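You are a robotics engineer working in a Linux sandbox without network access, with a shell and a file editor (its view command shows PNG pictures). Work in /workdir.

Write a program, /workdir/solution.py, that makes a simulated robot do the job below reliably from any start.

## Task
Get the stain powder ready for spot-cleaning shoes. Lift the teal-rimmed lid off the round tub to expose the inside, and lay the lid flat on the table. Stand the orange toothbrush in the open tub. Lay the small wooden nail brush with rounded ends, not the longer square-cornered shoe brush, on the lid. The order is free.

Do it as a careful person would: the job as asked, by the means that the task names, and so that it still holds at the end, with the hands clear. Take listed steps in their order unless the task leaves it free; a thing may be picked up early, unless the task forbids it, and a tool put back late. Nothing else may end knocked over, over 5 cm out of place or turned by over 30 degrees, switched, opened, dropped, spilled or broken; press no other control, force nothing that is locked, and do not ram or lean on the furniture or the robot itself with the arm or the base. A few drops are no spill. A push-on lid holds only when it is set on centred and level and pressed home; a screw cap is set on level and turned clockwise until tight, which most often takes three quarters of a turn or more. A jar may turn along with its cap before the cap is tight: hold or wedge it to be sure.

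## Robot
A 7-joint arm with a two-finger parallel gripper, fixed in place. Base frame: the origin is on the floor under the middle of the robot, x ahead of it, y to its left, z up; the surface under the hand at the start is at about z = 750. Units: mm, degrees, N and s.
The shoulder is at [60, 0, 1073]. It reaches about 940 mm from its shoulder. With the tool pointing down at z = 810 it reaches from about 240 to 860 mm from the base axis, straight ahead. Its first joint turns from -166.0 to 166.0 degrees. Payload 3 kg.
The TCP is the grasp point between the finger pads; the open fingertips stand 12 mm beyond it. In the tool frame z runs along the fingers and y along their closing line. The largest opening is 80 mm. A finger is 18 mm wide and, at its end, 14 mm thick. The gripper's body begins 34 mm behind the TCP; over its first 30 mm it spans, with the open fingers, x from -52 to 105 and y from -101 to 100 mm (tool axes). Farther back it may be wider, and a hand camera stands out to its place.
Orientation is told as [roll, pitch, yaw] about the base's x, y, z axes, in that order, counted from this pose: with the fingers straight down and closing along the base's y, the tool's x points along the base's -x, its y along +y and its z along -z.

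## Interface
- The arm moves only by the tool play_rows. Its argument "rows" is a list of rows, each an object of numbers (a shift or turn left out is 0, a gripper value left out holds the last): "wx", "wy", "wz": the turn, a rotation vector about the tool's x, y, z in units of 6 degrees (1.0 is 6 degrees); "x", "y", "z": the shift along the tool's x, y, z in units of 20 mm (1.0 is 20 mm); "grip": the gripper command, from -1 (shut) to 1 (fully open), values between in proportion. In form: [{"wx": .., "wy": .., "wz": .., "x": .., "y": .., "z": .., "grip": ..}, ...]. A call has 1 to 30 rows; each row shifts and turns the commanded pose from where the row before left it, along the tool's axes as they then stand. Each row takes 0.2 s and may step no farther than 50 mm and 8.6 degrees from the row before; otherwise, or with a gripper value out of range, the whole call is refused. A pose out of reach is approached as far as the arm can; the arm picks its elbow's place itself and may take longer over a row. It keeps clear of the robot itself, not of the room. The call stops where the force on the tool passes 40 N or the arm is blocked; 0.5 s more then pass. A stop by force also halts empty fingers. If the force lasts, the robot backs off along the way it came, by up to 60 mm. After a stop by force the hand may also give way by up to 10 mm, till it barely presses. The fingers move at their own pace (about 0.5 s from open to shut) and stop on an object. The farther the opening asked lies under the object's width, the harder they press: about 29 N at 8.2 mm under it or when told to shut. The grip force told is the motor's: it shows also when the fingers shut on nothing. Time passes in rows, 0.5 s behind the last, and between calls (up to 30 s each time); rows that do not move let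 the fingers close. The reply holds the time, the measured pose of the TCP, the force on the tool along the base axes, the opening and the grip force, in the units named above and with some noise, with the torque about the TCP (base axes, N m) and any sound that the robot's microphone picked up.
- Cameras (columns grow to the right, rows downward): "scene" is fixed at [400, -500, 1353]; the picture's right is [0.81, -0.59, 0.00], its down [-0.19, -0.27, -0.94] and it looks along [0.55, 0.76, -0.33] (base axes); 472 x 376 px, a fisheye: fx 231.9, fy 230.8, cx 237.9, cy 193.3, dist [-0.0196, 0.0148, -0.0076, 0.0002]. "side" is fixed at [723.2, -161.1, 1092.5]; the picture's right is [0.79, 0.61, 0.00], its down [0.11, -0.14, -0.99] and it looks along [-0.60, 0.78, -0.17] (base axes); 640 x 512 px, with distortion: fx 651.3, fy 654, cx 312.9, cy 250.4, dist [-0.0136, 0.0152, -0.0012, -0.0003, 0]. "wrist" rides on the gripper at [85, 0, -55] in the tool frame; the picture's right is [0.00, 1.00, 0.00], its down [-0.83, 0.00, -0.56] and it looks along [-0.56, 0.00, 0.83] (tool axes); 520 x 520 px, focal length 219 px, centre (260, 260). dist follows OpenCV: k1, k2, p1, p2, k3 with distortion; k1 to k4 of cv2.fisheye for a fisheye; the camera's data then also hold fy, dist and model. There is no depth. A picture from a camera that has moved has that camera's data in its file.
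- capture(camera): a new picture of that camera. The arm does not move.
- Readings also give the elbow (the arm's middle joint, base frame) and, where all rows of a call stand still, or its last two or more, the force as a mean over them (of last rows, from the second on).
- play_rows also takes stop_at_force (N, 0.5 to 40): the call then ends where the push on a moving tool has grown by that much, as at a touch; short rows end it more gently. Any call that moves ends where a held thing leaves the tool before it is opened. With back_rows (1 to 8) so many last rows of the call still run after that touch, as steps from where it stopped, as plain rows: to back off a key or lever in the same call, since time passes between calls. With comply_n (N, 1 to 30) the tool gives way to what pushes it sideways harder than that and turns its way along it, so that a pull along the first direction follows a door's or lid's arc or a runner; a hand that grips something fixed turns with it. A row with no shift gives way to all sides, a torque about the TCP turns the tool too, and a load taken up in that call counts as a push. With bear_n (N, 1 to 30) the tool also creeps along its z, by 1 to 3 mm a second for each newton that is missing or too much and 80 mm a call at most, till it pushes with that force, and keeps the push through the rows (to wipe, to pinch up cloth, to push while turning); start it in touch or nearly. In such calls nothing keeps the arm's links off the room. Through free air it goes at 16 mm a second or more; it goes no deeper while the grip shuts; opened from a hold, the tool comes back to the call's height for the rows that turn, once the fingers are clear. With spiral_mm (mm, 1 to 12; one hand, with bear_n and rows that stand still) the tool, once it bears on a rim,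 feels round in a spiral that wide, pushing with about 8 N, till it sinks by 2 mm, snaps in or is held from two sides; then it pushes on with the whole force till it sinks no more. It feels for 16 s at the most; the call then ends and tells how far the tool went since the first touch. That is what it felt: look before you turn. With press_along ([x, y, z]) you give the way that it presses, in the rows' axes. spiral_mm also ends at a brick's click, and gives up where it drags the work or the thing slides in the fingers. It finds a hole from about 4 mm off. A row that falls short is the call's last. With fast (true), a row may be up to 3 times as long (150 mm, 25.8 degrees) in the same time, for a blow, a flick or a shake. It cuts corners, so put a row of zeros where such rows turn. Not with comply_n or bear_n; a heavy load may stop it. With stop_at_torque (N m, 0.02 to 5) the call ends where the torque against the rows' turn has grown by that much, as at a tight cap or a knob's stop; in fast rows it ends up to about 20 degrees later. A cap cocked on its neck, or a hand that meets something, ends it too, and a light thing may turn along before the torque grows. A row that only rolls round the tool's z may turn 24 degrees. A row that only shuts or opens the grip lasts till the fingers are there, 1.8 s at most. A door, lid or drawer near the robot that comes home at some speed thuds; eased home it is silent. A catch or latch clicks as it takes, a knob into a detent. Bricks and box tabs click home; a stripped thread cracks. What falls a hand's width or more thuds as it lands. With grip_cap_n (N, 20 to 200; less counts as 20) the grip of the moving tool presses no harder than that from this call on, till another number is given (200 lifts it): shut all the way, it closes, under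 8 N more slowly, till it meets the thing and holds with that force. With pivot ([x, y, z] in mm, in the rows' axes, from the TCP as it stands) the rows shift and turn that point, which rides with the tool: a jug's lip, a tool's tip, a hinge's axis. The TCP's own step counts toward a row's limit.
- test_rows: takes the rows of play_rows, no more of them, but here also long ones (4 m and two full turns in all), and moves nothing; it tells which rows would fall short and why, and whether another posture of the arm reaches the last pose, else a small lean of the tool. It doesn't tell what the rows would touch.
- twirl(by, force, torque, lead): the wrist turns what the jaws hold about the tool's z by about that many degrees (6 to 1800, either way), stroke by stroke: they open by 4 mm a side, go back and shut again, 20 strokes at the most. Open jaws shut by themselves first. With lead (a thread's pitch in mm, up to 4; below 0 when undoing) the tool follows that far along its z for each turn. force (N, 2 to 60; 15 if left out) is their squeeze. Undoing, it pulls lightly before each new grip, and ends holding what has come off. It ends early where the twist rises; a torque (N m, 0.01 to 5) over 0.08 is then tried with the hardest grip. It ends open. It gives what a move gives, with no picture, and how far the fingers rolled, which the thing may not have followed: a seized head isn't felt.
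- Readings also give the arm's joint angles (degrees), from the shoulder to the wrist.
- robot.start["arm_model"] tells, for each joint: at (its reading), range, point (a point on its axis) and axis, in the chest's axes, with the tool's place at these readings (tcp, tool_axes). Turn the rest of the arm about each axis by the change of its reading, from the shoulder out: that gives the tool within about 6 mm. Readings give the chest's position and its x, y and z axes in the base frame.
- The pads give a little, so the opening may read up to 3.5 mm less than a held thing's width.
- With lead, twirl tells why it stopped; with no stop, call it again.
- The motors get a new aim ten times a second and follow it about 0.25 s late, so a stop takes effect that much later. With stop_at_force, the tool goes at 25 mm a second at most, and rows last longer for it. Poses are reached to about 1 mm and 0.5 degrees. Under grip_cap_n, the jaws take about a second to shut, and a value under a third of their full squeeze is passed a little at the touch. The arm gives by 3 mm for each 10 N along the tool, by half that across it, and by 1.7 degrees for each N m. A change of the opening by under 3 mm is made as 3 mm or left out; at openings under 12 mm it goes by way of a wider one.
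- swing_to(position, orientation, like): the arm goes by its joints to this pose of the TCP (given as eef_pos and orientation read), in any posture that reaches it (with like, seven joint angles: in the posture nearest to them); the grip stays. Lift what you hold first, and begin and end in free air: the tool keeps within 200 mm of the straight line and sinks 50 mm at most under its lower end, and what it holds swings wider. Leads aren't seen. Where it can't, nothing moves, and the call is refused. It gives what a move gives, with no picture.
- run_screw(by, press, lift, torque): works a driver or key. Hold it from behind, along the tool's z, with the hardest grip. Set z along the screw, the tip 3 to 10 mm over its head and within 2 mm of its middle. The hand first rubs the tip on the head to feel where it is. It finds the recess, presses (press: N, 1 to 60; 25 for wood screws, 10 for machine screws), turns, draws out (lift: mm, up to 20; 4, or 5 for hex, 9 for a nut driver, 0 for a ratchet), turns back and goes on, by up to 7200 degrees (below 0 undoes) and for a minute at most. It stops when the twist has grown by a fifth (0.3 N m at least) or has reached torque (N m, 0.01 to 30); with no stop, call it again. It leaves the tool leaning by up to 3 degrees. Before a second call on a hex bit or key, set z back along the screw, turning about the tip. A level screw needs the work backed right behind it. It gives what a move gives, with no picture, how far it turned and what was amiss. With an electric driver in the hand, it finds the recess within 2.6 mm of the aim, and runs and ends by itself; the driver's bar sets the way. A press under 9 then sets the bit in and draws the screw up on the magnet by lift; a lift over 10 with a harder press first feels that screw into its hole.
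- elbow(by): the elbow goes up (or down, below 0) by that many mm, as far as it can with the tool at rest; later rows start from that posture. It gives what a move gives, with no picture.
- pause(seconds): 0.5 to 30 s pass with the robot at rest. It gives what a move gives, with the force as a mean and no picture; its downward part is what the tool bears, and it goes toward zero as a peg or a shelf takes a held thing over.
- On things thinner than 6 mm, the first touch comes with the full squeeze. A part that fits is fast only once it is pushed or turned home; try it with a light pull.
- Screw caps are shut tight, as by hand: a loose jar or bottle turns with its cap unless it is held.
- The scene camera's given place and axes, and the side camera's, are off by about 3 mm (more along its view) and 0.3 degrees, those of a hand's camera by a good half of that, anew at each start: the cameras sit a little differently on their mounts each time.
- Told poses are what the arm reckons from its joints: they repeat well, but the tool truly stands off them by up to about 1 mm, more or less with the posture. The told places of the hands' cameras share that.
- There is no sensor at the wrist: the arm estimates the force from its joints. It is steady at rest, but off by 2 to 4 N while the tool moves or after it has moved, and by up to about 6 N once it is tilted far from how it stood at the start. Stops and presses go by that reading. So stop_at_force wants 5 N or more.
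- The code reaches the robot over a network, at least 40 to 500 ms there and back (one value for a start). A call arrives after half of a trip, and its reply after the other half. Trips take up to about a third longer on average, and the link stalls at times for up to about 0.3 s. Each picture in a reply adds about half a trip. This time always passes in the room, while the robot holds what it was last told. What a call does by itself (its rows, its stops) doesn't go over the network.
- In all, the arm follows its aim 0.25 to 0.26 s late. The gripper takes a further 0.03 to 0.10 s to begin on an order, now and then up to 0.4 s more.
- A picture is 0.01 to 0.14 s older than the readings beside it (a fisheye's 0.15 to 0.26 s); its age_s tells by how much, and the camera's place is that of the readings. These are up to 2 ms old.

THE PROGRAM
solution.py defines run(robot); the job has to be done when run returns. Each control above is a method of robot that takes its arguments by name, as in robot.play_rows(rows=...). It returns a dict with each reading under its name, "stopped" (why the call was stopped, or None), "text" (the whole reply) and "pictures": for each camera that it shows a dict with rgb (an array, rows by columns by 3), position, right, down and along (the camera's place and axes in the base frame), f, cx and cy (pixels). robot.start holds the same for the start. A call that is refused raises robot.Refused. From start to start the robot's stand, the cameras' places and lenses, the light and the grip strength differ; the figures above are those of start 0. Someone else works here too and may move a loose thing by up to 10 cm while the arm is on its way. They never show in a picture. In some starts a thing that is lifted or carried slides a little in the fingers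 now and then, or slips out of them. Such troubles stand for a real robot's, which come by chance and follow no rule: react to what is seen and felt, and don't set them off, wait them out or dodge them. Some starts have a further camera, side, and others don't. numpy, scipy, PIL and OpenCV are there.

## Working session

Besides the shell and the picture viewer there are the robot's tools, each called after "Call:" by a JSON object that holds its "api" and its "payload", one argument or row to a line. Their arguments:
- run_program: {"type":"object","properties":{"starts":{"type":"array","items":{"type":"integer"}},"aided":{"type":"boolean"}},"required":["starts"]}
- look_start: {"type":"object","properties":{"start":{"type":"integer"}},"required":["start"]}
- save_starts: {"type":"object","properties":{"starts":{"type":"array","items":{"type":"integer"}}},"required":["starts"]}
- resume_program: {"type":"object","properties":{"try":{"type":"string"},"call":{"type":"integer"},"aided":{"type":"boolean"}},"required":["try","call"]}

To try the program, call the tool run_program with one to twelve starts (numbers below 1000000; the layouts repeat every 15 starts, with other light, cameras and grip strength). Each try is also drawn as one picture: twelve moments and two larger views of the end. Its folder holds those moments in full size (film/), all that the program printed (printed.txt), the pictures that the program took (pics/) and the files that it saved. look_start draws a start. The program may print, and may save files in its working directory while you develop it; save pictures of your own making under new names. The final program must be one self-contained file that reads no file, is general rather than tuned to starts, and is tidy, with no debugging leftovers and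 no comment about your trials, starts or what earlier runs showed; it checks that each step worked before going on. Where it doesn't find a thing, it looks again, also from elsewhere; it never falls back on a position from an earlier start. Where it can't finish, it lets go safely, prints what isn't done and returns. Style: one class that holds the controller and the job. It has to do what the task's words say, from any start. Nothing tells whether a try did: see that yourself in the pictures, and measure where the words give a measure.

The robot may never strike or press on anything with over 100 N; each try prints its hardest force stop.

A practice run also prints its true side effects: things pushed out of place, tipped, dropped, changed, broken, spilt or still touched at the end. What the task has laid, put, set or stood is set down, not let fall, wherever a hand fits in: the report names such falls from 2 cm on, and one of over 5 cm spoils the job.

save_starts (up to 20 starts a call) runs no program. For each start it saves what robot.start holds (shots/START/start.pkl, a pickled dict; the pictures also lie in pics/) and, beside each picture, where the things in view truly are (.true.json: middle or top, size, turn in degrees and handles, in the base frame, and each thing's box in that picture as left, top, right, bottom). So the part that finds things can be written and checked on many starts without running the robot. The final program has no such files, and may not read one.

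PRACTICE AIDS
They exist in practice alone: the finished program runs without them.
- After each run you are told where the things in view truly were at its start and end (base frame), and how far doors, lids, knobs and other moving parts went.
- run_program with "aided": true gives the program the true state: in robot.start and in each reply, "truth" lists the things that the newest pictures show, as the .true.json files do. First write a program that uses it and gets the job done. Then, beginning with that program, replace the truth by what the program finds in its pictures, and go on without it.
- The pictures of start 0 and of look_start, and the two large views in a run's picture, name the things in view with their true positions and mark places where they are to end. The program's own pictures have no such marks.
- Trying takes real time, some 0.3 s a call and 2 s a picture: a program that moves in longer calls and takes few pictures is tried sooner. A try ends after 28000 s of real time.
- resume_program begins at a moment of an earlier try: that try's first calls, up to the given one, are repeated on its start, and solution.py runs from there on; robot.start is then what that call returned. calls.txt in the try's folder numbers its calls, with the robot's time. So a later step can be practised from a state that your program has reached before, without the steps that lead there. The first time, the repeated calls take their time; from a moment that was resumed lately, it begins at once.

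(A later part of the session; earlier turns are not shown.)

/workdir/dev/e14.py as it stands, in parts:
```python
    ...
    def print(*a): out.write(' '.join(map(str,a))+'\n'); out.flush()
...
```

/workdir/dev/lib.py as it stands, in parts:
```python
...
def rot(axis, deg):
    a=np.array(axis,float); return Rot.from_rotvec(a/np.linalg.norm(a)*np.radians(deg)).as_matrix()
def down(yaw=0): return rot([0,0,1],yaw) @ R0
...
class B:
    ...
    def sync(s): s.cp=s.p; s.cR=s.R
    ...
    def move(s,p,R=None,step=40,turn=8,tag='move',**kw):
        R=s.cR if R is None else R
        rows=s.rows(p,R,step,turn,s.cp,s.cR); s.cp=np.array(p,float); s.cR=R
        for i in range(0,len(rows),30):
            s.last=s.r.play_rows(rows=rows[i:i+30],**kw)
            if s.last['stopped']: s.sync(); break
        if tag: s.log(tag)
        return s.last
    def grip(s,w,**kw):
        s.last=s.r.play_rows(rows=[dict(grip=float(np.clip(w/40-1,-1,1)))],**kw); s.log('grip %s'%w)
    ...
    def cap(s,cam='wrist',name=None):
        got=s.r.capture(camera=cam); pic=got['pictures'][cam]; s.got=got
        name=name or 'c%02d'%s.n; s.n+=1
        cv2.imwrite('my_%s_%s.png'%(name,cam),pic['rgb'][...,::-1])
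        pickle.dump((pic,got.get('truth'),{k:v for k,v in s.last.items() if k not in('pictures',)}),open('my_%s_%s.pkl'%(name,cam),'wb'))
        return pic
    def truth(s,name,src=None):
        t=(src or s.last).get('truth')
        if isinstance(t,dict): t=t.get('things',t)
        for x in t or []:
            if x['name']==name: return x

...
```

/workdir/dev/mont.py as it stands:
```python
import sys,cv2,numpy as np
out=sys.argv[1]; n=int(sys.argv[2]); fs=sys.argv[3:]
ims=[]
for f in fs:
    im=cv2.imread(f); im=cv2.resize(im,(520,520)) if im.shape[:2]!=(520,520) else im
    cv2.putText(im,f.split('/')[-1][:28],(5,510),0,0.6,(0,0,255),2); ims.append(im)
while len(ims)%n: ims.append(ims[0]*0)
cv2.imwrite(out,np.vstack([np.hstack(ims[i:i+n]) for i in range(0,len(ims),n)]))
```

View /tmp/m.png

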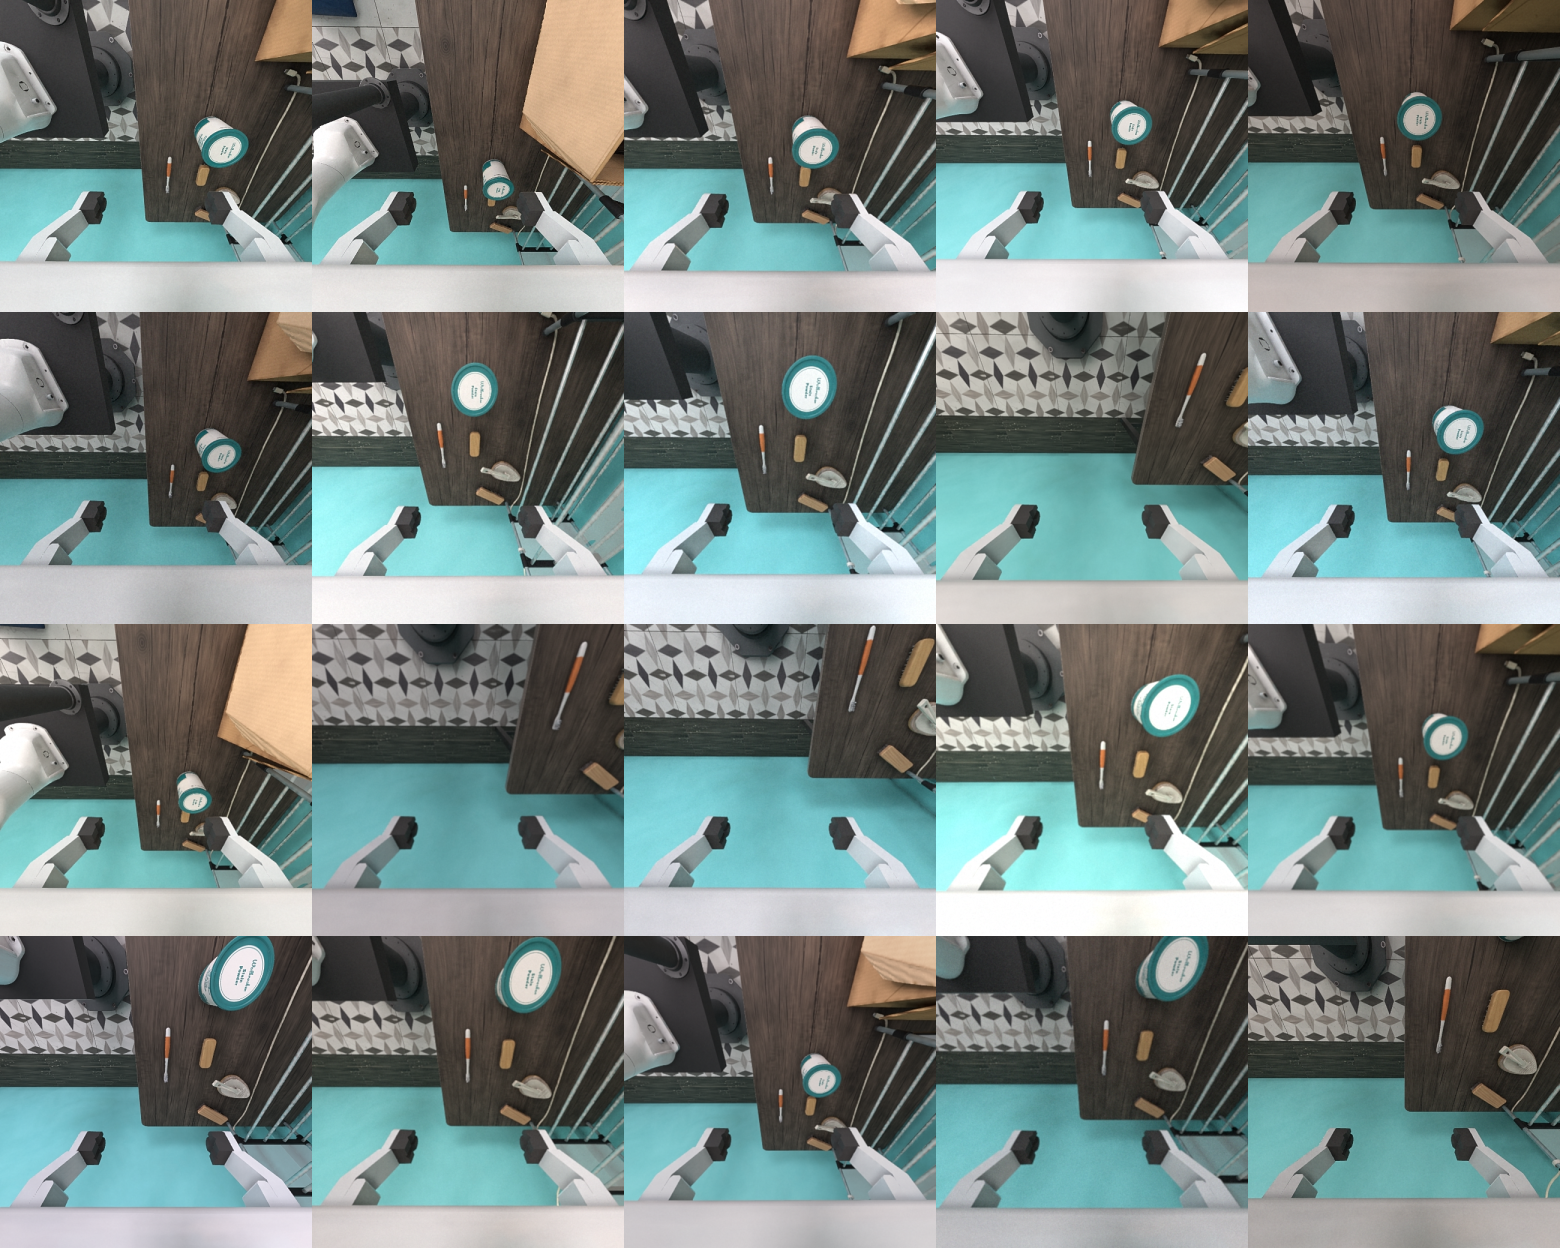

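Call:
{"api": "save_starts", "payload": {
  "starts": [1020,1021,1022,1023,1024,1025,1026,1027,1028,1029,1030,1031,1032,1033,1034,1035,1036,1037,1038,1039]
}}

```text
shots/1020: start.pkl, pics/000_scene.true.json, pics/000_wrist.true.json, pics/000_side.true.json
shots/1021: start.pkl, pics/000_scene.true.json, pics/000_wrist.true.json, pics/000_side.true.json
shots/1022: start.pkl, pics/000_scene.true.json, pics/000_wrist.true.json, pics/000_side.true.json
shots/1023: start.pkl, pics/000_scene.true.json, pics/000_wrist.true.json, pics/000_side.true.json
shots/1024: start.pkl, pics/000_scene.true.json, pics/000_wrist.true.json, pics/000_side.true.json
shots/1025: start.pkl, pics/000_scene.true.json, pics/000_wrist.true.json, pics/000_side.true.json
shots/1026: start.pkl, pics/000_scene.true.json, pics/000_wrist.true.json, pics/000_side.true.json
shots/1027: start.pkl, pics/000_scene.true.json, pics/000_wrist.true.json, pics/000_side.true.json
shots/1028: start.pkl, pics/000_scene.true.json, pics/000_wrist.true.json, pics/000_side.true.json
shots/1029: start.pkl, pics/000_scene.true.json, pics/000_wrist.true.json, pics/000_side.true.json
shots/1030: start.pkl, pics/000_scene.true.json, pics/000_wrist.true.json, pics/000_side.true.json
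shots/1031: start.pkl, pics/000_scene.true.json, pics/000_wrist.true.json, pics/000_side.true.json
shots/1032: start.pkl, pics/000_scene.true.json, pics/000_wrist.true.json, pics/000_side.true.json
shots/1033: start.pkl, pics/000_scene.true.json, pics/000_wrist.true.json, pics/000_side.true.json
shots/1034: start.pkl, pics/000_scene.true.json, pics/000_wrist.true.json, pics/000_side.true.json
shots/1035: start.pkl, pics/000_scene.true.json, pics/000_wrist.true.json, pics/000_side.true.json
shots/1036: start.pkl, pics/000_scene.true.json, pics/000_wrist.true.json, pics/000_side.true.json
shots/1037: start.pkl, pics/000_scene.true.json, pics/000_wrist.true.json, pics/000_side.true.json
shots/1038: start.pkl, pics/000_scene.true.json, pics/000_wrist.true.json, pics/000_side.true.json
shots/1039: start.pkl, pics/000_scene.true.json, pics/000_wrist.true.json, pics/000_side.true.json
```

Call:
{"api": "save_starts", "payload": {
  "starts": [1040,1041,1042,1043,1044,1045,1046,1047,1048,1049,1050,1051,1052,1053,1054,1055,1056,1057,1058,1059]
}}

```text
shots/1040: start.pkl, pics/000_scene.true.json, pics/000_wrist.true.json, pics/000_side.true.json
shots/1041: start.pkl, pics/000_scene.true.json, pics/000_wrist.true.json, pics/000_side.true.json
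shots/1042: start.pkl, pics/000_scene.true.json, pics/000_wrist.true.json, pics/000_side.true.json
shots/1043: start.pkl, pics/000_scene.true.json, pics/000_wrist.true.json, pics/000_side.true.json
shots/1044: start.pkl, pics/000_scene.true.json, pics/000_wrist.true.json, pics/000_side.true.json
shots/1045: start.pkl, pics/000_scene.true.json, pics/000_wrist.true.json, pics/000_side.true.json
shots/1046: start.pkl, pics/000_scene.true.json, pics/000_wrist.true.json, pics/000_side.true.json
shots/1047: start.pkl, pics/000_scene.true.json, pics/000_wrist.true.json, pics/000_side.true.json
shots/1048: start.pkl, pics/000_scene.true.json, pics/000_wrist.true.json, pics/000_side.true.json
shots/1049: start.pkl, pics/000_scene.true.json, pics/000_wrist.true.json, pics/000_side.true.json
shots/1050: start.pkl, pics/000_scene.true.json, pics/000_wrist.true.json, pics/000_side.true.json
shots/1051: start.pkl, pics/000_scene.true.json, pics/000_wrist.true.json, pics/000_side.true.json
shots/1052: start.pkl, pics/000_scene.true.json, pics/000_wrist.true.json, pics/000_side.true.json
shots/1053: start.pkl, pics/000_scene.true.json, pics/000_wrist.true.json, pics/000_side.true.json
shots/1054: start.pkl, pics/000_scene.true.json, pics/000_wrist.true.json, pics/000_side.true.json
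shots/1055: start.pkl, pics/000_scene.true.json, pics/000_wrist.true.json, pics/000_side.true.json
shots/1056: start.pkl, pics/000_scene.true.json, pics/000_wrist.true.json, pics/000_side.true.json
shots/1057: start.pkl, pics/000_scene.true.json, pics/000_wrist.true.json, pics/000_side.true.json
shots/1058: start.pkl, pics/000_scene.true.json, pics/000_wrist.true.json, pics/000_side.true.json
shots/1059: start.pkl, pics/000_scene.true.json, pics/000_wrist.true.json, pics/000_side.true.json
```

```bash
cd /workdir; python - <<'EOF'
import pickle,sys,json
sys.path.insert(0,'dev')
from kin import *
for s in list(range(15,20))+list(range(1000,1060)):
    d=pickle.load(open(f'shots/{s}/start.pkl','rb'))
    T={}
    for c in ('wrist','side','scene'):
        try:
            t=json.load(open(f'shots/{s}/pics/000_{c}.true.json')); t=t if isinstance(t,list) else t['things']
            T.update({x['name']:x for x in t})
        except Exception as e: pass
    print(s,s%15,[int(x) for x in d['eef_pos']],[int(x) for x in d['joint angles']],[(n[:4],T[n].get('centre',T[n].get('middle')),T[n].get('yaw')) for n in('lid','toothbrush','nail brush') if n in T],d['pictures']['wrist']['f'],d['pictures']['wrist'].get('dist'))
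EOF
```

```text
15 0 [346, 329, 1110] [47, -21, 1, 135, 0, 65, 48] [('lid', [180.0, 570.0, 874.0], 0.0), ('toot', [380.0, 450.0, 758.0], 0.0), ('nail', [360.0, 580.0, 767.0], 0.0)] 219.0 None
16 1 [343, 227, 1151] [37, -35, 1, 140, 0, 75, 37] [('lid', [180.0, 520.0, 874.0], 0.0), ('toot', [380.0, 400.0, 758.0], 0.0), ('nail', [360.0, 530.0, 767.0], 0.0)] 219.0 None
17 2 [121, 389, 1195] [77, -29, 2, 130, 1, 79, 79] [('lid', [130.0, 570.0, 874.0], 0.0), ('toot', [330.0, 450.0, 758.0], 0.0), ('nail', [310.0, 580.0, 767.0], 0.0)] 219.0 None
18 3 [-82, 483, 1180] [57, -15, 44, 114, 10, 77, 97] [('lid', [180.0, 570.0, 874.0], 0.0), ('toot', [380.0, 450.0, 758.0], 0.0), ('nail', [360.0, 580.0, 767.0], 0.0)] 219.0 None
19 4 [477, 276, 1168] [33, -11, 0, 116, 0, 74, 33] [('lid', [180.0, 520.0, 874.0], 0.0), ('toot', [380.0, 400.0, 758.0], 0.0), ('nail', [360.0, 530.0, 767.0], 0.0)] 219.0 None
1000 10 [42, 398, 1100] [65, -30, 24, 141, 12, 67, 81] [('lid', [130.0, 570.0, 874.0], 0.0), ('toot', [330.0, 450.0, 758.0], 0.0), ('nail', [310.0, 580.0, 767.0], 0.0)] 219.0 None
1001 11 [-150, 461, 1142] [94, -10, 18, 118, 3, 70, 111] [('lid', [130.0, 570.0, 874.0], 0.0), ('toot', [330.0, 450.0, 758.0], 0.0), ('nail', [310.0, 580.0, 767.0], 0.0)] 219.0 None
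1002 12 [45, 485, 1092] [56, -14, 33, 128, 8, 63, 85] [('lid', [130.0, 570.0, 874.0], 0.0), ('toot', [330.0, 450.0, 758.0], 0.0), ('nail', [310.0, 580.0, 767.0], 0.0)] 219.0 None
1003 13 [76, 459, 1167] [65, -19, 19, 123, 6, 74, 82] [('lid', [130.0, 570.0, 874.0], 0.0), ('toot', [330.0, 450.0, 758.0], 0.0), ('nail', [310.0, 580.0, 767.0], 0.0)] 219.0 None
1004 14 [105, 533, 1139] [77, -4, 7, 113, 0, 70, 84] [('lid', [130.0, 570.0, 874.0], 0.0), ('toot', [330.0, 450.0, 758.0], 0.0), ('nail', [310.0, 580.0, 767.0], 0.0)] 219.0 None
1005 0 [76, 377, 1152] [72, -33, 12, 138, 7, 74, 80] [('lid', [180.0, 570.0, 874.0], 0.0), ('toot', [380.0, 450.0, 758.0], 0.0), ('nail', [360.0, 580.0, 767.0], 0.0)] 219.0 None
1006 1 [241, 505, 1179] [69, -4, 0, 108, 0, 76, 70] [('lid', [180.0, 520.0, 874.0], 0.0), ('toot', [380.0, 400.0, 758.0], 0.0), ('nail', [360.0, 530.0, 767.0], 0.0)] 219.0 None
1007 2 [194, 512, 1129] [74, -5, 0, 115, 0, 69, 75] [('lid', [130.0, 570.0, 874.0], 0.0), ('toot', [330.0, 450.0, 758.0], 0.0), ('nail', [310.0, 580.0, 767.0], 0.0)] 219.0 None
1008 3 [423, 160, 1147] [22, -29, 0, 136, 0, 72, 23] [('lid', [180.0, 570.0, 874.0], 0.0), ('toot', [380.0, 450.0, 758.0], 0.0), ('nail', [360.0, 580.0, 767.0], 0.0)] 219.0 None
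1009 4 [151, 382, 1135] [73, -29, 2, 138, 0, 71, 75] [('lid', [180.0, 520.0, 874.0], 0.0), ('toot', [380.0, 400.0, 758.0], 0.0), ('nail', [360.0, 530.0, 767.0], 0.0)] 219.0 None
1010 5 [-96, 435, 1147] [81, -19, 25, 125, 8, 71, 102] [('lid', [130.0, 570.0, 874.0], 0.0), ('toot', [330.0, 450.0, 758.0], 0.0), ('nail', [310.0, 580.0, 767.0], 0.0)] 219.0 None
1011 6 [460, 184, 1121] [24, -20, 0, 132, 0, 67, 24] [('lid', [180.0, 570.0, 874.0], 0.0), ('toot', [380.0, 450.0, 758.0], 0.0), ('nail', [360.0, 580.0, 767.0], 0.0)] 219.0 None
1012 7 [504, 169, 1182] [19, -15, 1, 119, 0, 76, 20] [('lid', [180.0, 520.0, 874.0], 0.0), ('toot', [380.0, 400.0, 758.0], 0.0), ('nail', [360.0, 530.0, 767.0], 0.0)] 219.0 None
1013 8 [180, 414, 1123] [73, -22, 0, 134, 0, 68, 73] [('lid', [130.0, 570.0, 874.0], 0.0), ('toot', [330.0, 450.0, 758.0], 0.0), ('nail', [310.0, 580.0, 767.0], 0.0)] 219.0 None
1014 9 [108, 464, 1159] [71, -17, 10, 123, 3, 73, 81] [('lid', [130.0, 570.0, 874.0], 0.0), ('toot', [330.0, 450.0, 758.0], 0.0), ('nail', [310.0, 580.0, 767.0], 0.0)] 219.0 None
1015 10 [256, 411, 1147] [78, -19, -12, 127, -4, 71, 68] [('lid', [130.0, 570.0, 874.0], 0.0), ('toot', [330.0, 450.0, 758.0], 0.0), ('nail', [310.0, 580.0, 767.0], 0.0)] 219.0 None
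1016 11 [250, 450, 1154] [65, -12, 1, 120, 0, 72, 66] [('lid', [130.0, 570.0, 874.0], 0.0), ('toot', [330.0, 450.0, 758.0], 0.0), ('nail', [310.0, 580.0, 767.0], 0.0)] 219.0 None
1017 12 [17, 446, 1158] [57, -24, 32, 126, 13, 74, 83] [('lid', [130.0, 570.0, 874.0], 0.0), ('toot', [330.0, 450.0, 758.0], 0.0), ('nail', [310.0, 580.0, 767.0], 0.0)] 219.0 None
1018 13 [270, 403, 1176] [60, -19, 1, 123, 0, 75, 62] [('lid', [130.0, 570.0, 874.0], 0.0), ('toot', [330.0, 450.0, 758.0], 0.0), ('nail', [310.0, 580.0, 767.0], 0.0)] 219.0 None
1019 14 [374, 336, 1126] [45, -17, 1, 129, 0, 68, 46] [('lid', [130.0, 570.0, 874.0], 0.0), ('toot', [330.0, 450.0, 758.0], 0.0), ('nail', [310.0, 580.0, 767.0], 0.0)] 219.0 None
1020 0 [138, 503, 1136] [77, -9, 3, 119, 0, 69, 80] [('lid', [180.0, 570.0, 874.0], 0.0), ('toot', [380.0, 450.0, 758.0], 0.0), ('nail', [360.0, 580.0, 767.0], 0.0)] 219.0 None
1021 1 [360, 236, 1140] [36, -31, 1, 139, 0, 72, 37] [('lid', [180.0, 520.0, 874.0], 0.0), ('toot', [380.0, 400.0, 758.0], 0.0), ('nail', [360.0, 530.0, 767.0], 0.0)] 219.0 None
1022 2 [377, 396, 1170] [50, -9, 0, 114, 0, 74, 51] [('lid', [130.0, 570.0, 874.0], 0.0), ('toot', [330.0, 450.0, 758.0], 0.0), ('nail', [310.0, 580.0, 767.0], 0.0)] 219.0 None
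1023 3 [373, 318, 1189] [43, -20, 1, 122, 0, 77, 45] [('lid', [180.0, 570.0, 874.0], 0.0), ('toot', [380.0, 450.0, 758.0], 0.0), ('nail', [360.0, 580.0, 767.0], 0.0)] 219.0 None
1024 4 [123, 389, 1147] [77, -29, 2, 136, 1, 72, 79] [('lid', [180.0, 520.0, 874.0], 0.0), ('toot', [380.0, 400.0, 758.0], 0.0), ('nail', [360.0, 530.0, 767.0], 0.0)] 219.0 None
1025 5 [-58, 438, 1162] [64, -24, 35, 125, 14, 75, 93] [('lid', [130.0, 570.0, 874.0], 0.0), ('toot', [330.0, 450.0, 758.0], 0.0), ('nail', [310.0, 580.0, 767.0], 0.0)] 219.0 None
1026 6 [-27, 409, 1146] [62, -31, 33, 132, 17, 74, 86] [('lid', [180.0, 570.0, 874.0], 0.0), ('toot', [380.0, 450.0, 758.0], 0.0), ('nail', [360.0, 580.0, 767.0], 0.0)] 219.0 None
1027 7 [-96, 475, 1189] [57, -16, 44, 113, 11, 78, 98] [('lid', [180.0, 520.0, 874.0], 0.0), ('toot', [380.0, 400.0, 758.0], 0.0), ('nail', [360.0, 530.0, 767.0], 0.0)] 219.0 None
1028 8 [-108, 472, 1180] [67, -14, 37, 114, 8, 76, 102] [('lid', [130.0, 570.0, 874.0], 0.0), ('toot', [330.0, 450.0, 758.0], 0.0), ('nail', [310.0, 580.0, 767.0], 0.0)] 219.0 None
1029 9 [-42, 408, 1191] [71, -28, 26, 126, 12, 80, 93] [('lid', [130.0, 570.0, 874.0], 0.0), ('toot', [330.0, 450.0, 758.0], 0.0), ('nail', [310.0, 580.0, 767.0], 0.0)] 219.0 None
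1030 10 [-163, 368, 1129] [63, -36, 47, 132, 26, 75, 98] [('lid', [130.0, 570.0, 874.0], 0.0), ('toot', [330.0, 450.0, 758.0], 0.0), ('nail', [310.0, 580.0, 767.0], 0.0)] 219.0 None
1031 11 [-105, 473, 1136] [71, -12, 35, 120, 7, 70, 103] [('lid', [130.0, 570.0, 874.0], 0.0), ('toot', [330.0, 450.0, 758.0], 0.0), ('nail', [310.0, 580.0, 767.0], 0.0)] 219.0 None
1032 12 [-113, 443, 1157] [93, -15, 15, 122, 4, 73, 107] [('lid', [130.0, 570.0, 874.0], 0.0), ('toot', [330.0, 450.0, 758.0], 0.0), ('nail', [310.0, 580.0, 767.0], 0.0)] 219.0 None
1033 13 [258, 358, 1193] [61, -27, 0, 127, 0, 79, 61] [('lid', [130.0, 570.0, 874.0], 0.0), ('toot', [330.0, 450.0, 758.0], 0.0), ('nail', [310.0, 580.0, 767.0], 0.0)] 219.0 None
1034 14 [-202, 483, 1087] [116, 0, 2, 116, 0, 63, 118] [('lid', [130.0, 570.0, 874.0], 0.0), ('toot', [330.0, 450.0, 758.0], 0.0), ('nail', [310.0, 580.0, 767.0], 0.0)] 219.0 None
1035 0 [-105, 429, 1137] [94, -18, 15, 127, 4, 70, 106] [('lid', [180.0, 570.0, 874.0], 0.0), ('toot', [380.0, 450.0, 758.0], 0.0), ('nail', [360.0, 580.0, 767.0], 0.0)] 219.0 None
1036 1 [285, 289, 1173] [59, -35, -5, 136, -3, 78, 55] [('lid', [180.0, 520.0, 874.0], 0.0), ('toot', [380.0, 400.0, 758.0], 0.0), ('nail', [360.0, 530.0, 767.0], 0.0)] 219.0 None
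1037 2 [203, 442, 1086] [71, -14, 0, 132, 0, 62, 71] [('lid', [130.0, 570.0, 874.0], 0.0), ('toot', [330.0, 450.0, 758.0], 0.0), ('nail', [310.0, 580.0, 767.0], 0.0)] 219.0 None
1038 3 [-129, 467, 1193] [89, -11, 20, 112, 4, 78, 108] [('lid', [180.0, 570.0, 874.0], 0.0), ('toot', [380.0, 450.0, 758.0], 0.0), ('nail', [360.0, 580.0, 767.0], 0.0)] 219.0 None
1039 4 [429, 305, 1150] [38, -14, 1, 122, 0, 71, 39] [('lid', [180.0, 520.0, 874.0], 0.0), ('toot', [380.0, 400.0, 758.0], 0.0), ('nail', [360.0, 530.0, 767.0], 0.0)] 219.0 None
1040 5 [429, 226, 1092] [30, -20, 0, 137, 0, 63, 31] [('lid', [130.0, 570.0, 874.0], 0.0), ('toot', [330.0, 450.0, 758.0], 0.0), ('nail', [310.0, 580.0, 767.0], 0.0)] 219.0 None
1041 6 [108, 515, 1108] [75, -6, 9, 120, 1, 66, 83] [('lid', [180.0, 570.0, 874.0], 0.0), ('toot', [380.0, 450.0, 758.0], 0.0), ('nail', [360.0, 580.0, 767.0], 0.0)] 219.0 None
1042 7 [458, 274, 1149] [33, -13, 1, 122, 0, 71, 34] [('lid', [180.0, 520.0, 874.0], 0.0), ('toot', [380.0, 400.0, 758.0], 0.0), ('nail', [360.0, 530.0, 767.0], 0.0)] 219.0 None
1043 8 [78, 541, 1184] [80, -3, 7, 106, 0, 77, 87] [('lid', [130.0, 570.0, 874.0], 0.0), ('toot', [330.0, 450.0, 758.0], 0.0), ('nail', [310.0, 580.0, 767.0], 0.0)] 219.0 None
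1044 9 [74, 484, 1104] [63, -13, 22, 127, 5, 65, 83] [('lid', [130.0, 570.0, 874.0], 0.0), ('toot', [330.0, 450.0, 758.0], 0.0), ('nail', [310.0, 580.0, 767.0], 0.0)] 219.0 None
1045 10 [-33, 466, 1191] [44, -25, 47, 117, 18, 80, 85] [('lid', [130.0, 570.0, 874.0], 0.0), ('toot', [330.0, 450.0, 758.0], 0.0), ('nail', [310.0, 580.0, 767.0], 0.0)] 219.0 None
1046 11 [46, 451, 1185] [60, -22, 26, 122, 10, 77, 82] [('lid', [130.0, 570.0, 874.0], 0.0), ('toot', [330.0, 450.0, 758.0], 0.0), ('nail', [310.0, 580.0, 767.0], 0.0)] 219.0 None
1047 12 [322, 361, 1089] [64, -18, -9, 135, -3, 62, 56] [('lid', [130.0, 570.0, 874.0], 0.0), ('toot', [330.0, 450.0, 758.0], 0.0), ('nail', [310.0, 580.0, 767.0], 0.0)] 219.0 None
1048 13 [434, 292, 1144] [36, -15, 1, 124, 0, 71, 37] [('lid', [130.0, 570.0, 874.0], 0.0), ('toot', [330.0, 450.0, 758.0], 0.0), ('nail', [310.0, 580.0, 767.0], 0.0)] 219.0 None
1049 14 [288, 348, 1133] [79, -27, -19, 135, -9, 71, 64] [('lid', [130.0, 570.0, 874.0], 0.0), ('toot', [330.0, 450.0, 758.0], 0.0), ('nail', [310.0, 580.0, 767.0], 0.0)] 219.0 None
1050 0 [-176, 451, 1188] [123, -9, -5, 112, 0, 77, 118] [('lid', [180.0, 570.0, 874.0], 0.0), ('toot', [380.0, 450.0, 758.0], 0.0), ('nail', [360.0, 580.0, 767.0], 0.0)] 219.0 None
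1051 1 [45, 506, 1131] [59, -10, 30, 120, 5, 69, 87] [('lid', [180.0, 520.0, 874.0], 0.0), ('toot', [380.0, 400.0, 758.0], 0.0), ('nail', [360.0, 530.0, 767.0], 0.0)] 219.0 None
1052 2 [371, 231, 1108] [35, -29, 0, 142, 0, 67, 36] [('lid', [130.0, 570.0, 874.0], 0.0), ('toot', [330.0, 450.0, 758.0], 0.0), ('nail', [310.0, 580.0, 767.0], 0.0)] 219.0 None
1053 3 [154, 536, 1109] [79, -2, 0, 115, 0, 66, 80] [('lid', [180.0, 570.0, 874.0], 0.0), ('toot', [380.0, 450.0, 758.0], 0.0), ('nail', [360.0, 580.0, 767.0], 0.0)] 219.0 None
1054 4 [390, 288, 1190] [38, -22, 2, 124, 0, 78, 40] [('lid', [180.0, 520.0, 874.0], 0.0), ('toot', [380.0, 400.0, 758.0], 0.0), ('nail', [360.0, 530.0, 767.0], 0.0)] 219.0 None
1055 5 [384, 203, 1088] [32, -30, 0, 145, 0, 64, 32] [('lid', [130.0, 570.0, 874.0], 0.0), ('toot', [330.0, 450.0, 758.0], 0.0), ('nail', [310.0, 580.0, 767.0], 0.0)] 219.0 None
1056 6 [65, 422, 1122] [68, -25, 18, 135, 8, 68, 82] [('lid', [180.0, 570.0, 874.0], 0.0), ('toot', [380.0, 450.0, 758.0], 0.0), ('nail', [360.0, 580.0, 767.0], 0.0)] 219.0 None
1057 7 [380, 321, 1169] [43, -19, 1, 124, 0, 74, 44] [('lid', [180.0, 520.0, 874.0], 0.0), ('toot', [380.0, 400.0, 758.0], 0.0), ('nail', [360.0, 530.0, 767.0], 0.0)] 219.0 None
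1058 8 [267, 344, 1192] [60, -28, 0, 129, 0, 79, 59] [('lid', [130.0, 570.0, 874.0], 0.0), ('toot', [330.0, 450.0, 758.0], 0.0), ('nail', [310.0, 580.0, 767.0], 0.0)] 219.0 None
1059 9 [0, 499, 1135] [35, -18, 55, 119, 16, 71, 83] [('lid', [130.0, 570.0, 874.0], 0.0), ('toot', [330.0, 450.0, 758.0], 0.0), ('nail', [310.0, 580.0, 767.0], 0.0)] 219.0 None
```

```bash
cd /workdir; d=runs/024_start11; ls $d | grep png | tr '\n' ' '; python dev/mont.py /tmp/m.png 4 $d/my_*{nabove,ndown,nheld}_wrist.png $d/my_*{nover,tabove,tdown,theld,tover,tin,tback}_wrist.png $(ls $d/my_*survey_wrist.png | tail -1); python - <<'EOF'
import cv2
im=cv2.imread('/tmp/m.png'); cv2.imwrite('/tmp/m.png',cv2.resize(im,None,fx=.75,fy=.75,interpolation=cv2.INTER_AREA))
EOF
```

```text
film.png my_00_survey_wrist.png my_01_lid_wrist.png my_02_near_wrist.png my_03_in_wrist.png my_04_loose_wrist.png my_05_pinch_wrist.png my_06_deep_wrist.png my_07_lean_wrist.png my_08_survey_wrist.png my_09_ntop_wrist.png my_10_nabove_wrist.png my_11_ndown_wrist.png my_12_nheld_wrist.png my_13_stop_wrist.png my_14_survey_wrist.png my_15_ntop_wrist.png my_16_nabove_wrist.png my_17_ndown_wrist.png my_18_nheld_wrist.png my_19_nover_wrist.png my_20_survey_wrist.png my_21_ttop_wrist.png my_22_tabove_wrist.png my_23_tdown_wrist.png my_24_theld_wrist.png my_25_tover_wrist.png my_26_tin_wrist.png my_27_tback_wrist.png my_28_survey_wrist.png 
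```

View /tmp/m.png

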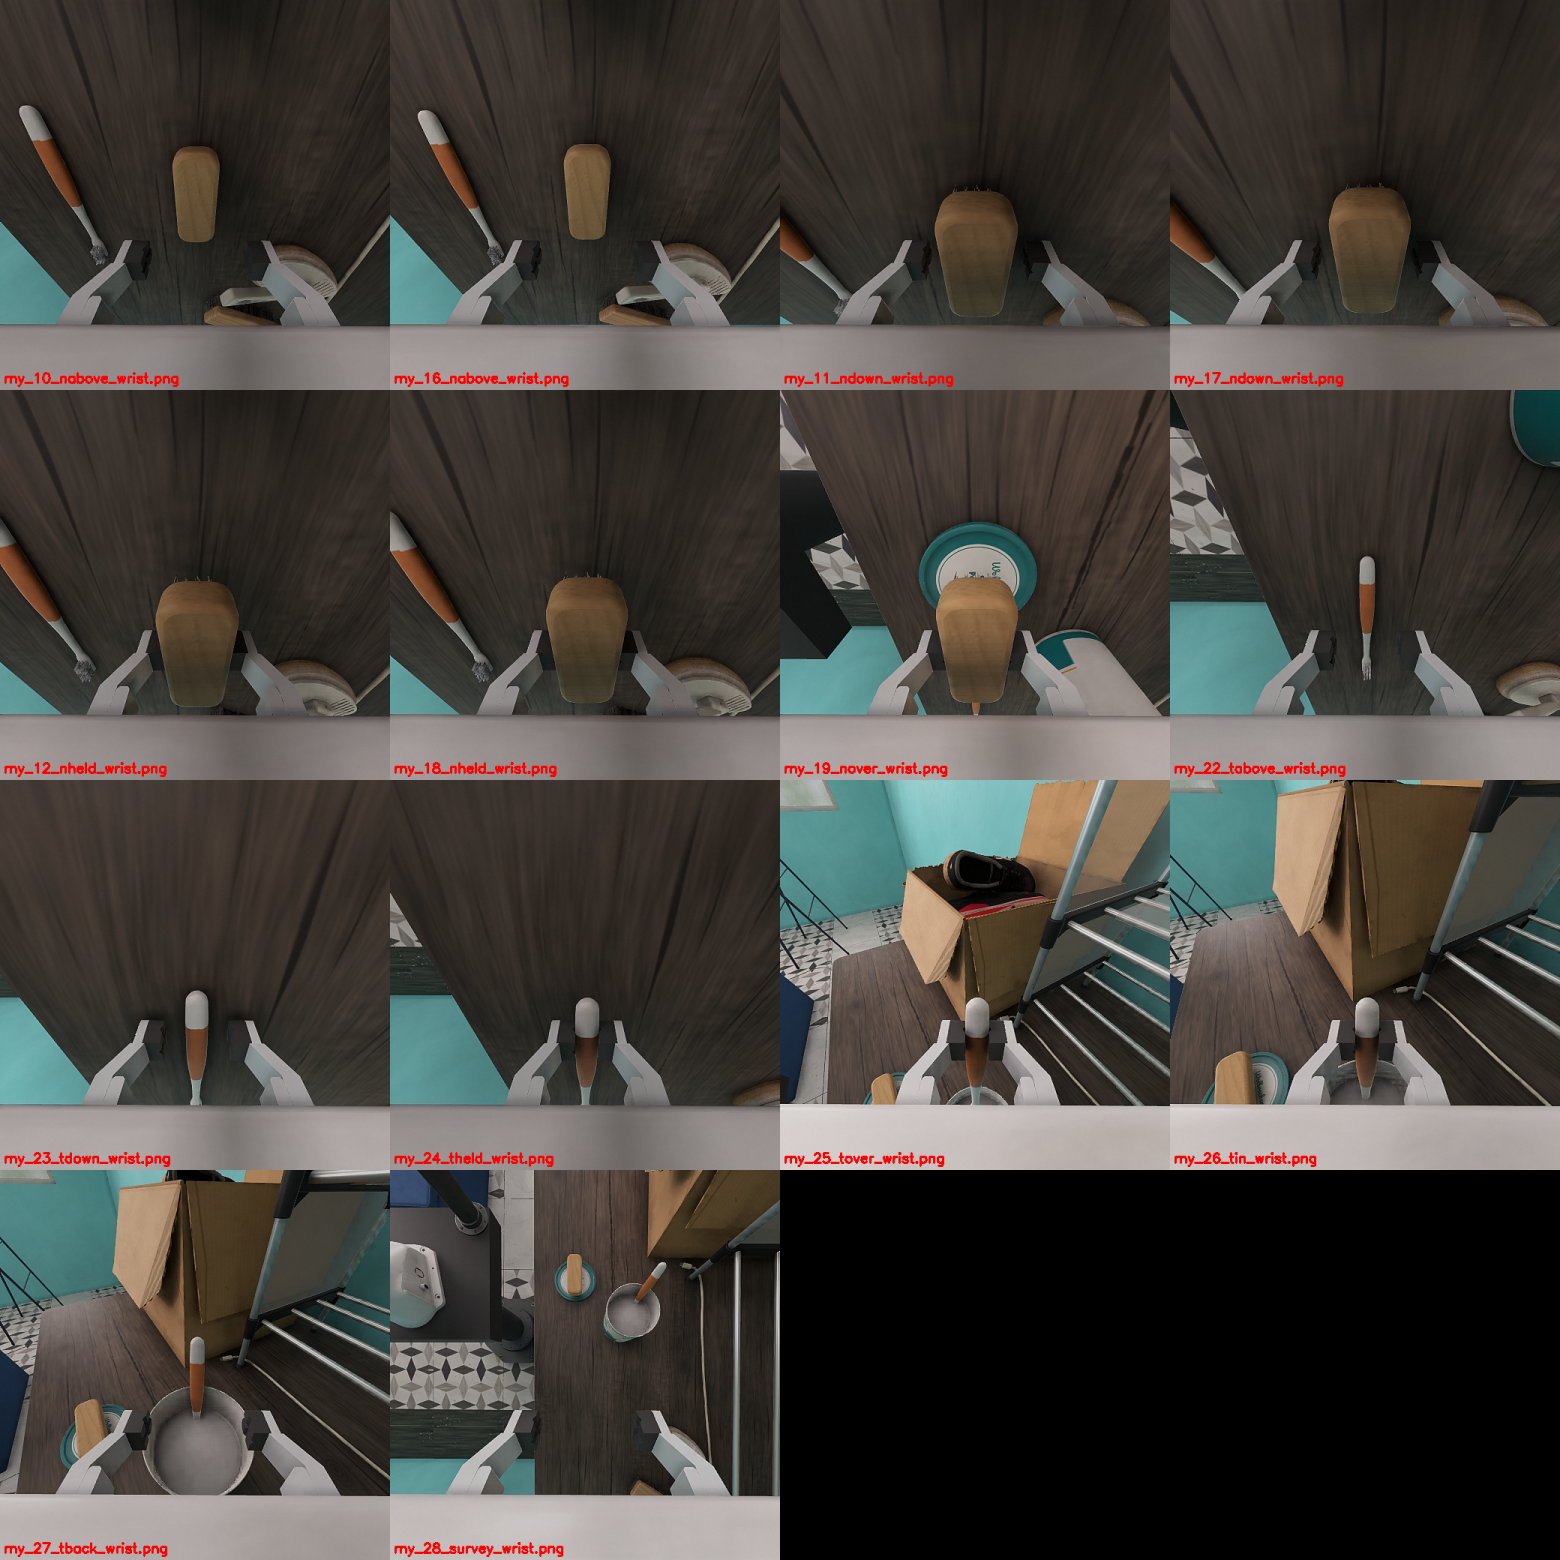

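```bash
cd /workdir; python - <<'EOF'
import pickle,glob,cv2,numpy as np
np.set_printoptions(precision=3,suppress=True)
for s in (11,7):
  for f in sorted(glob.glob(f'runs/024_start{s}/my_*.pkl')):
    p,t,l=pickle.load(open(f,'rb')); h=np.median(p['rgb'][470:515,120:400].reshape(-1,3),0)
    print(f.split('/')[-1][:14],h,h/h.mean(),end=' | ')
  print()
ims=[]
for f in ['024_start11/my_10_nabove','024_start11/my_11_ndown','024_start11/my_22_tabove','024_start11/my_28_survey']:
    p,t,l=pickle.load(open('runs/'+f+'_wrist.pkl','rb')); rgb=p['rgb'].astype(np.float32)/255
    w=np.median(rgb[470:515,120:400].reshape(-1,3),0); rgb=cv2.GaussianBlur(rgb*w.mean()/w,(0,0),.8)
    H,S,V=cv2.split(cv2.cvtColor(rgb,cv2.COLOR_RGB2HSV))
    ims.append(np.vstack([cv2.applyColorMap(np.clip(H/64*255,0,255).astype(np.uint8),cv2.COLORMAP_JET),cv2.applyColorMap(np.clip(S/.8*255,0,255).astype(np.uint8),cv2.COLORMAP_JET),cv2.applyColorMap(np.clip(V/.8*255,0,255).astype(np.uint8),cv2.COLORMAP_JET)]))
cv2.imwrite('/tmp/m.png',cv2.resize(np.hstack(ims),None,fx=.7,fy=.7,interpolation=cv2.INTER_AREA))
EOF
```

```text
my_00_survey_w [202. 195. 193.] [1.027 0.992 0.981] | my_01_lid_wris [198.  190.  188.5] [1.03  0.989 0.981] | my_02_near_wri [199. 192. 192.] [1.024 0.988 0.988] | my_03_in_wrist [188. 181. 181.] [1.025 0.987 0.987] | my_04_loose_wr [191. 184. 184.] [1.025 0.987 0.987] | my_05_pinch_wr [195. 187. 187.] [1.028 0.986 0.986] | my_06_deep_wri [185. 178. 178.] [1.026 0.987 0.987] | my_07_lean_wri [177. 171. 171.] [1.023 0.988 0.988] | my_08_survey_w [192. 186. 184.] [1.025 0.993 0.982] | my_09_ntop_wri [193. 185. 183.] [1.032 0.989 0.979] | my_10_nabove_w [126. 121. 120.] [1.03  0.989 0.981] | my_11_ndown_wr [111. 103.  99.] [1.064 0.987 0.949] | my_12_nheld_wr [124. 117. 115.] [1.045 0.986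 0.969] | my_13_stop_wri [152.5 147.  145. ] [1.029 0.992 0.979] | my_14_survey_w [205. 198. 196.] [1.027 0.992 0.982] | my_15_ntop_wri [185. 177. 175.] [1.034 0.989 0.978] | my_16_nabove_w [140. 134. 133.] [1.032 0.988 0.98 ] | my_17_ndown_wr [113. 106. 102.] [1.056 0.991 0.953] | my_18_nheld_wr [128. 121. 119.] [1.043 0.986 0.97 ] | my_19_nover_wr [157. 147. 143.] [1.054 0.987 0.96 ] | my_20_survey_w [187. 180. 179.] [1.027 0.989 0.984] | my_21_ttop_wri [161. 153. 151.] [1.039 0.987 0.974] | my_22_tabove_w [142. 136. 133.] [1.036 0.993 0.971] | my_23_tdown_wr [153. 146. 144.] [1.036 0.989 0.975] | my_24_theld_wr [133.  127.  125.5] [1.035 0.988 0.977] | my_25_tover_wr [200. 191. 189.] [1.034 0.988 0.978] | my_26_tin_wris [190. 182. 179.] [1.034 0.991 0.975] | my_27_tback_wr [176. 169. 166.] [1.033 0.992 0.975] | my_28_survey_w [189. 182. 180.] [1.029 0.991 0.98 ] | 
my_00_survey_w [236. 228. 233.] [1.016 0.981 1.003] | my_01_lid_wris [239. 231. 236.] [1.016 0.982 1.003] | my_02_near_wri [169. 164. 170.] [1.008 0.978 1.014] | my_03_in_wrist [189. 183. 190.] [1.009 0.977 1.014] | my_04_loose_wr [178. 173. 179.] [1.008 0.979 1.013] | my_05_pinch_wr [185. 179. 186.] [1.009 0.976 1.015] | my_06_deep_wri [166. 161. 167.] [1.008 0.978 1.014] | my_07_lean_wri [211. 206. 212.] [1.006 0.983 1.011] | my_08_survey_w [221. 214. 218.] [1.015 0.983 1.002] | my_09_ntop_wri [213. 206. 210.] [1.016 0.983 1.002] | my_10_nabove_w [173. 165. 170.] [1.022 0.974 1.004] | my_11_nabove_w [180. 172. 177.] [1.021 0.975 1.004] | my_12_nabove_w [173. 166. 171.] [1.018 0.976 1.006] | my_13_stop_wri [124. 119. 121.] [1.022 0.981 0.997] | my_14_stop_wri [229. 222. 225.] [1.016 0.985 0.999] | 
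```

View /tmp/m.png

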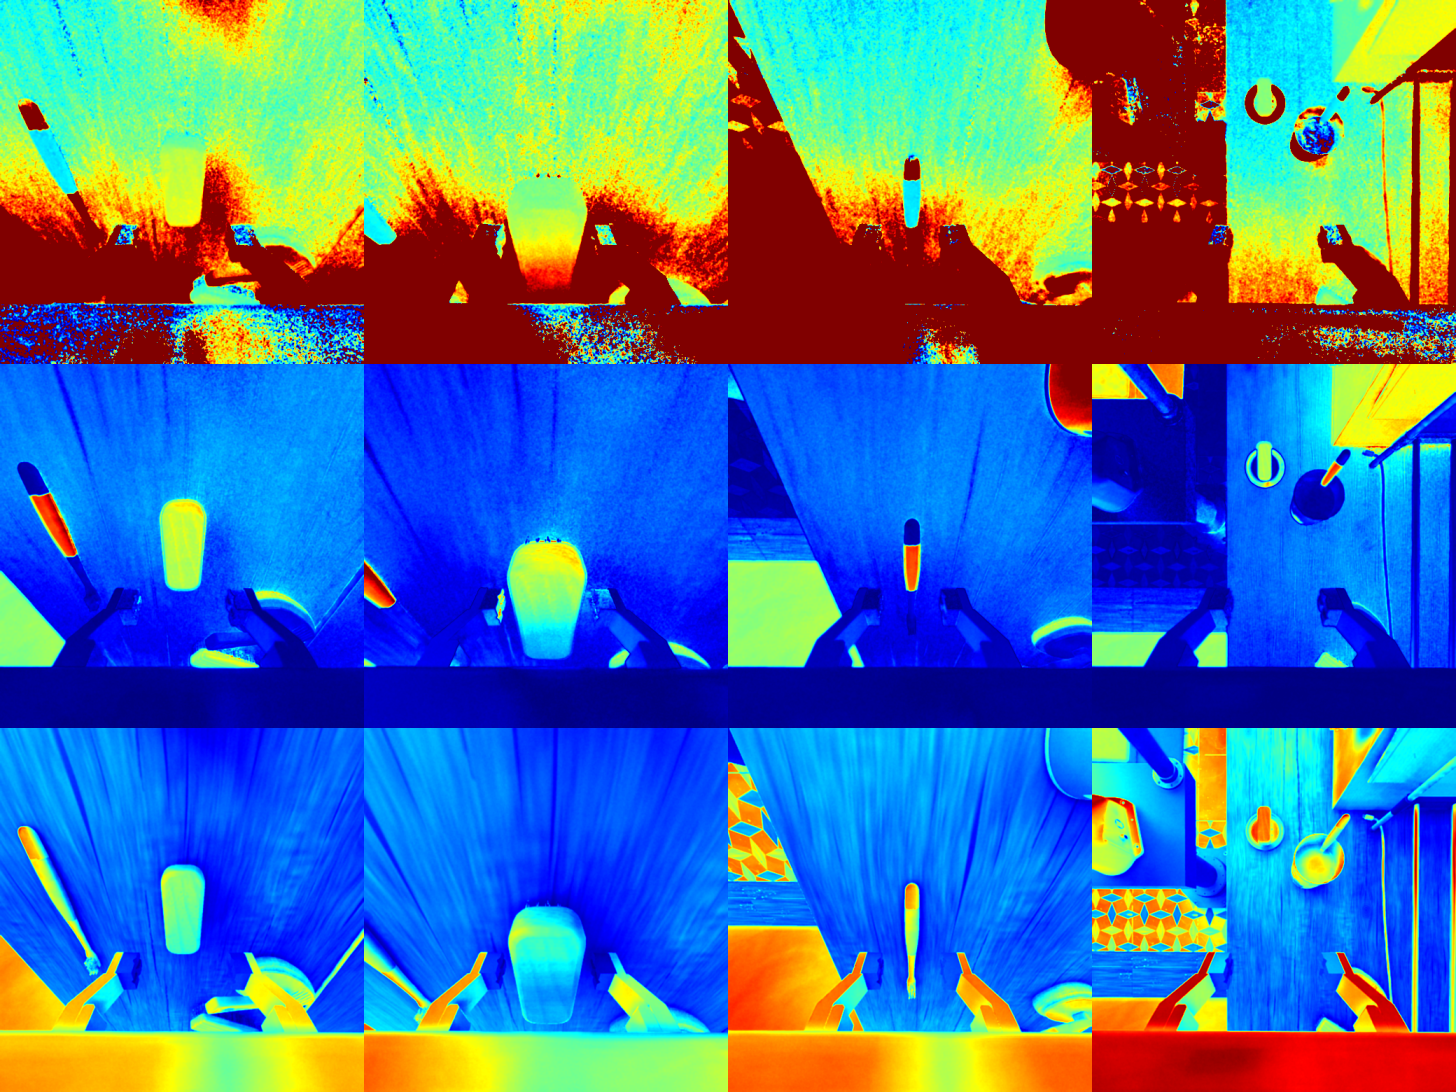

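```bash
cd /workdir; cat > dev/e19.py <<'EOF'
def run(robot):
    b=B(robot)
    out=open('log.txt','w')
    def log(*a): out.write(' '.join(map(str,a))+'\n'); out.flush()
    def st(tag):
        l=b.last; log(tag,l['time_s'],l['eef_pos'],l['orientation'],l['joint angles'],l['elbow'],l['stopped'],[x for x in l['text'].split('\n') if 'short' in x or 'row' in x])
    R=down(0)@rot([0,1,0],34)
    def swing():
        b.last=robot.swing_to(position=[330,450,1110],orientation=[0,34,0],like=[55,0,5,105,30,90,55]); b.sync(); st('swing')
    try: swing()
    except robot.Refused:
        for P,y in (([-350,330,1200],20),([-340,20,1200],45),([-50,10,1200],45)):
            b.move(P,down(y),tag=None); st('round'); b.sync()
        swing()
    b.cap('wrist','a0')
    p=b.cp.copy()
    for d in (40,70):
        b.move(p+[0,d,0],R,tag=None); st('s'); b.cap('wrist','a%d'%d)
    b.grip(0)
    for d in (70,0):
        b.move(p+[0,d,0],R,tag=None); st('s'); b.cap('wrist','b%d'%d)
    L=np.array(b.truth('lid',b.got)['centre'])
    for yaw in (0,90,180):
        R=down(yaw)@rot([0,1,0],34); b.move(np.r_[L[:2],1080]-R@[85,0,-55],R,tag=None); st('top'); b.cap('wrist','top%d'%yaw)
EOF
cat dev/lib.py dev/e19.py > solution.py
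```

```text
(no output)
```

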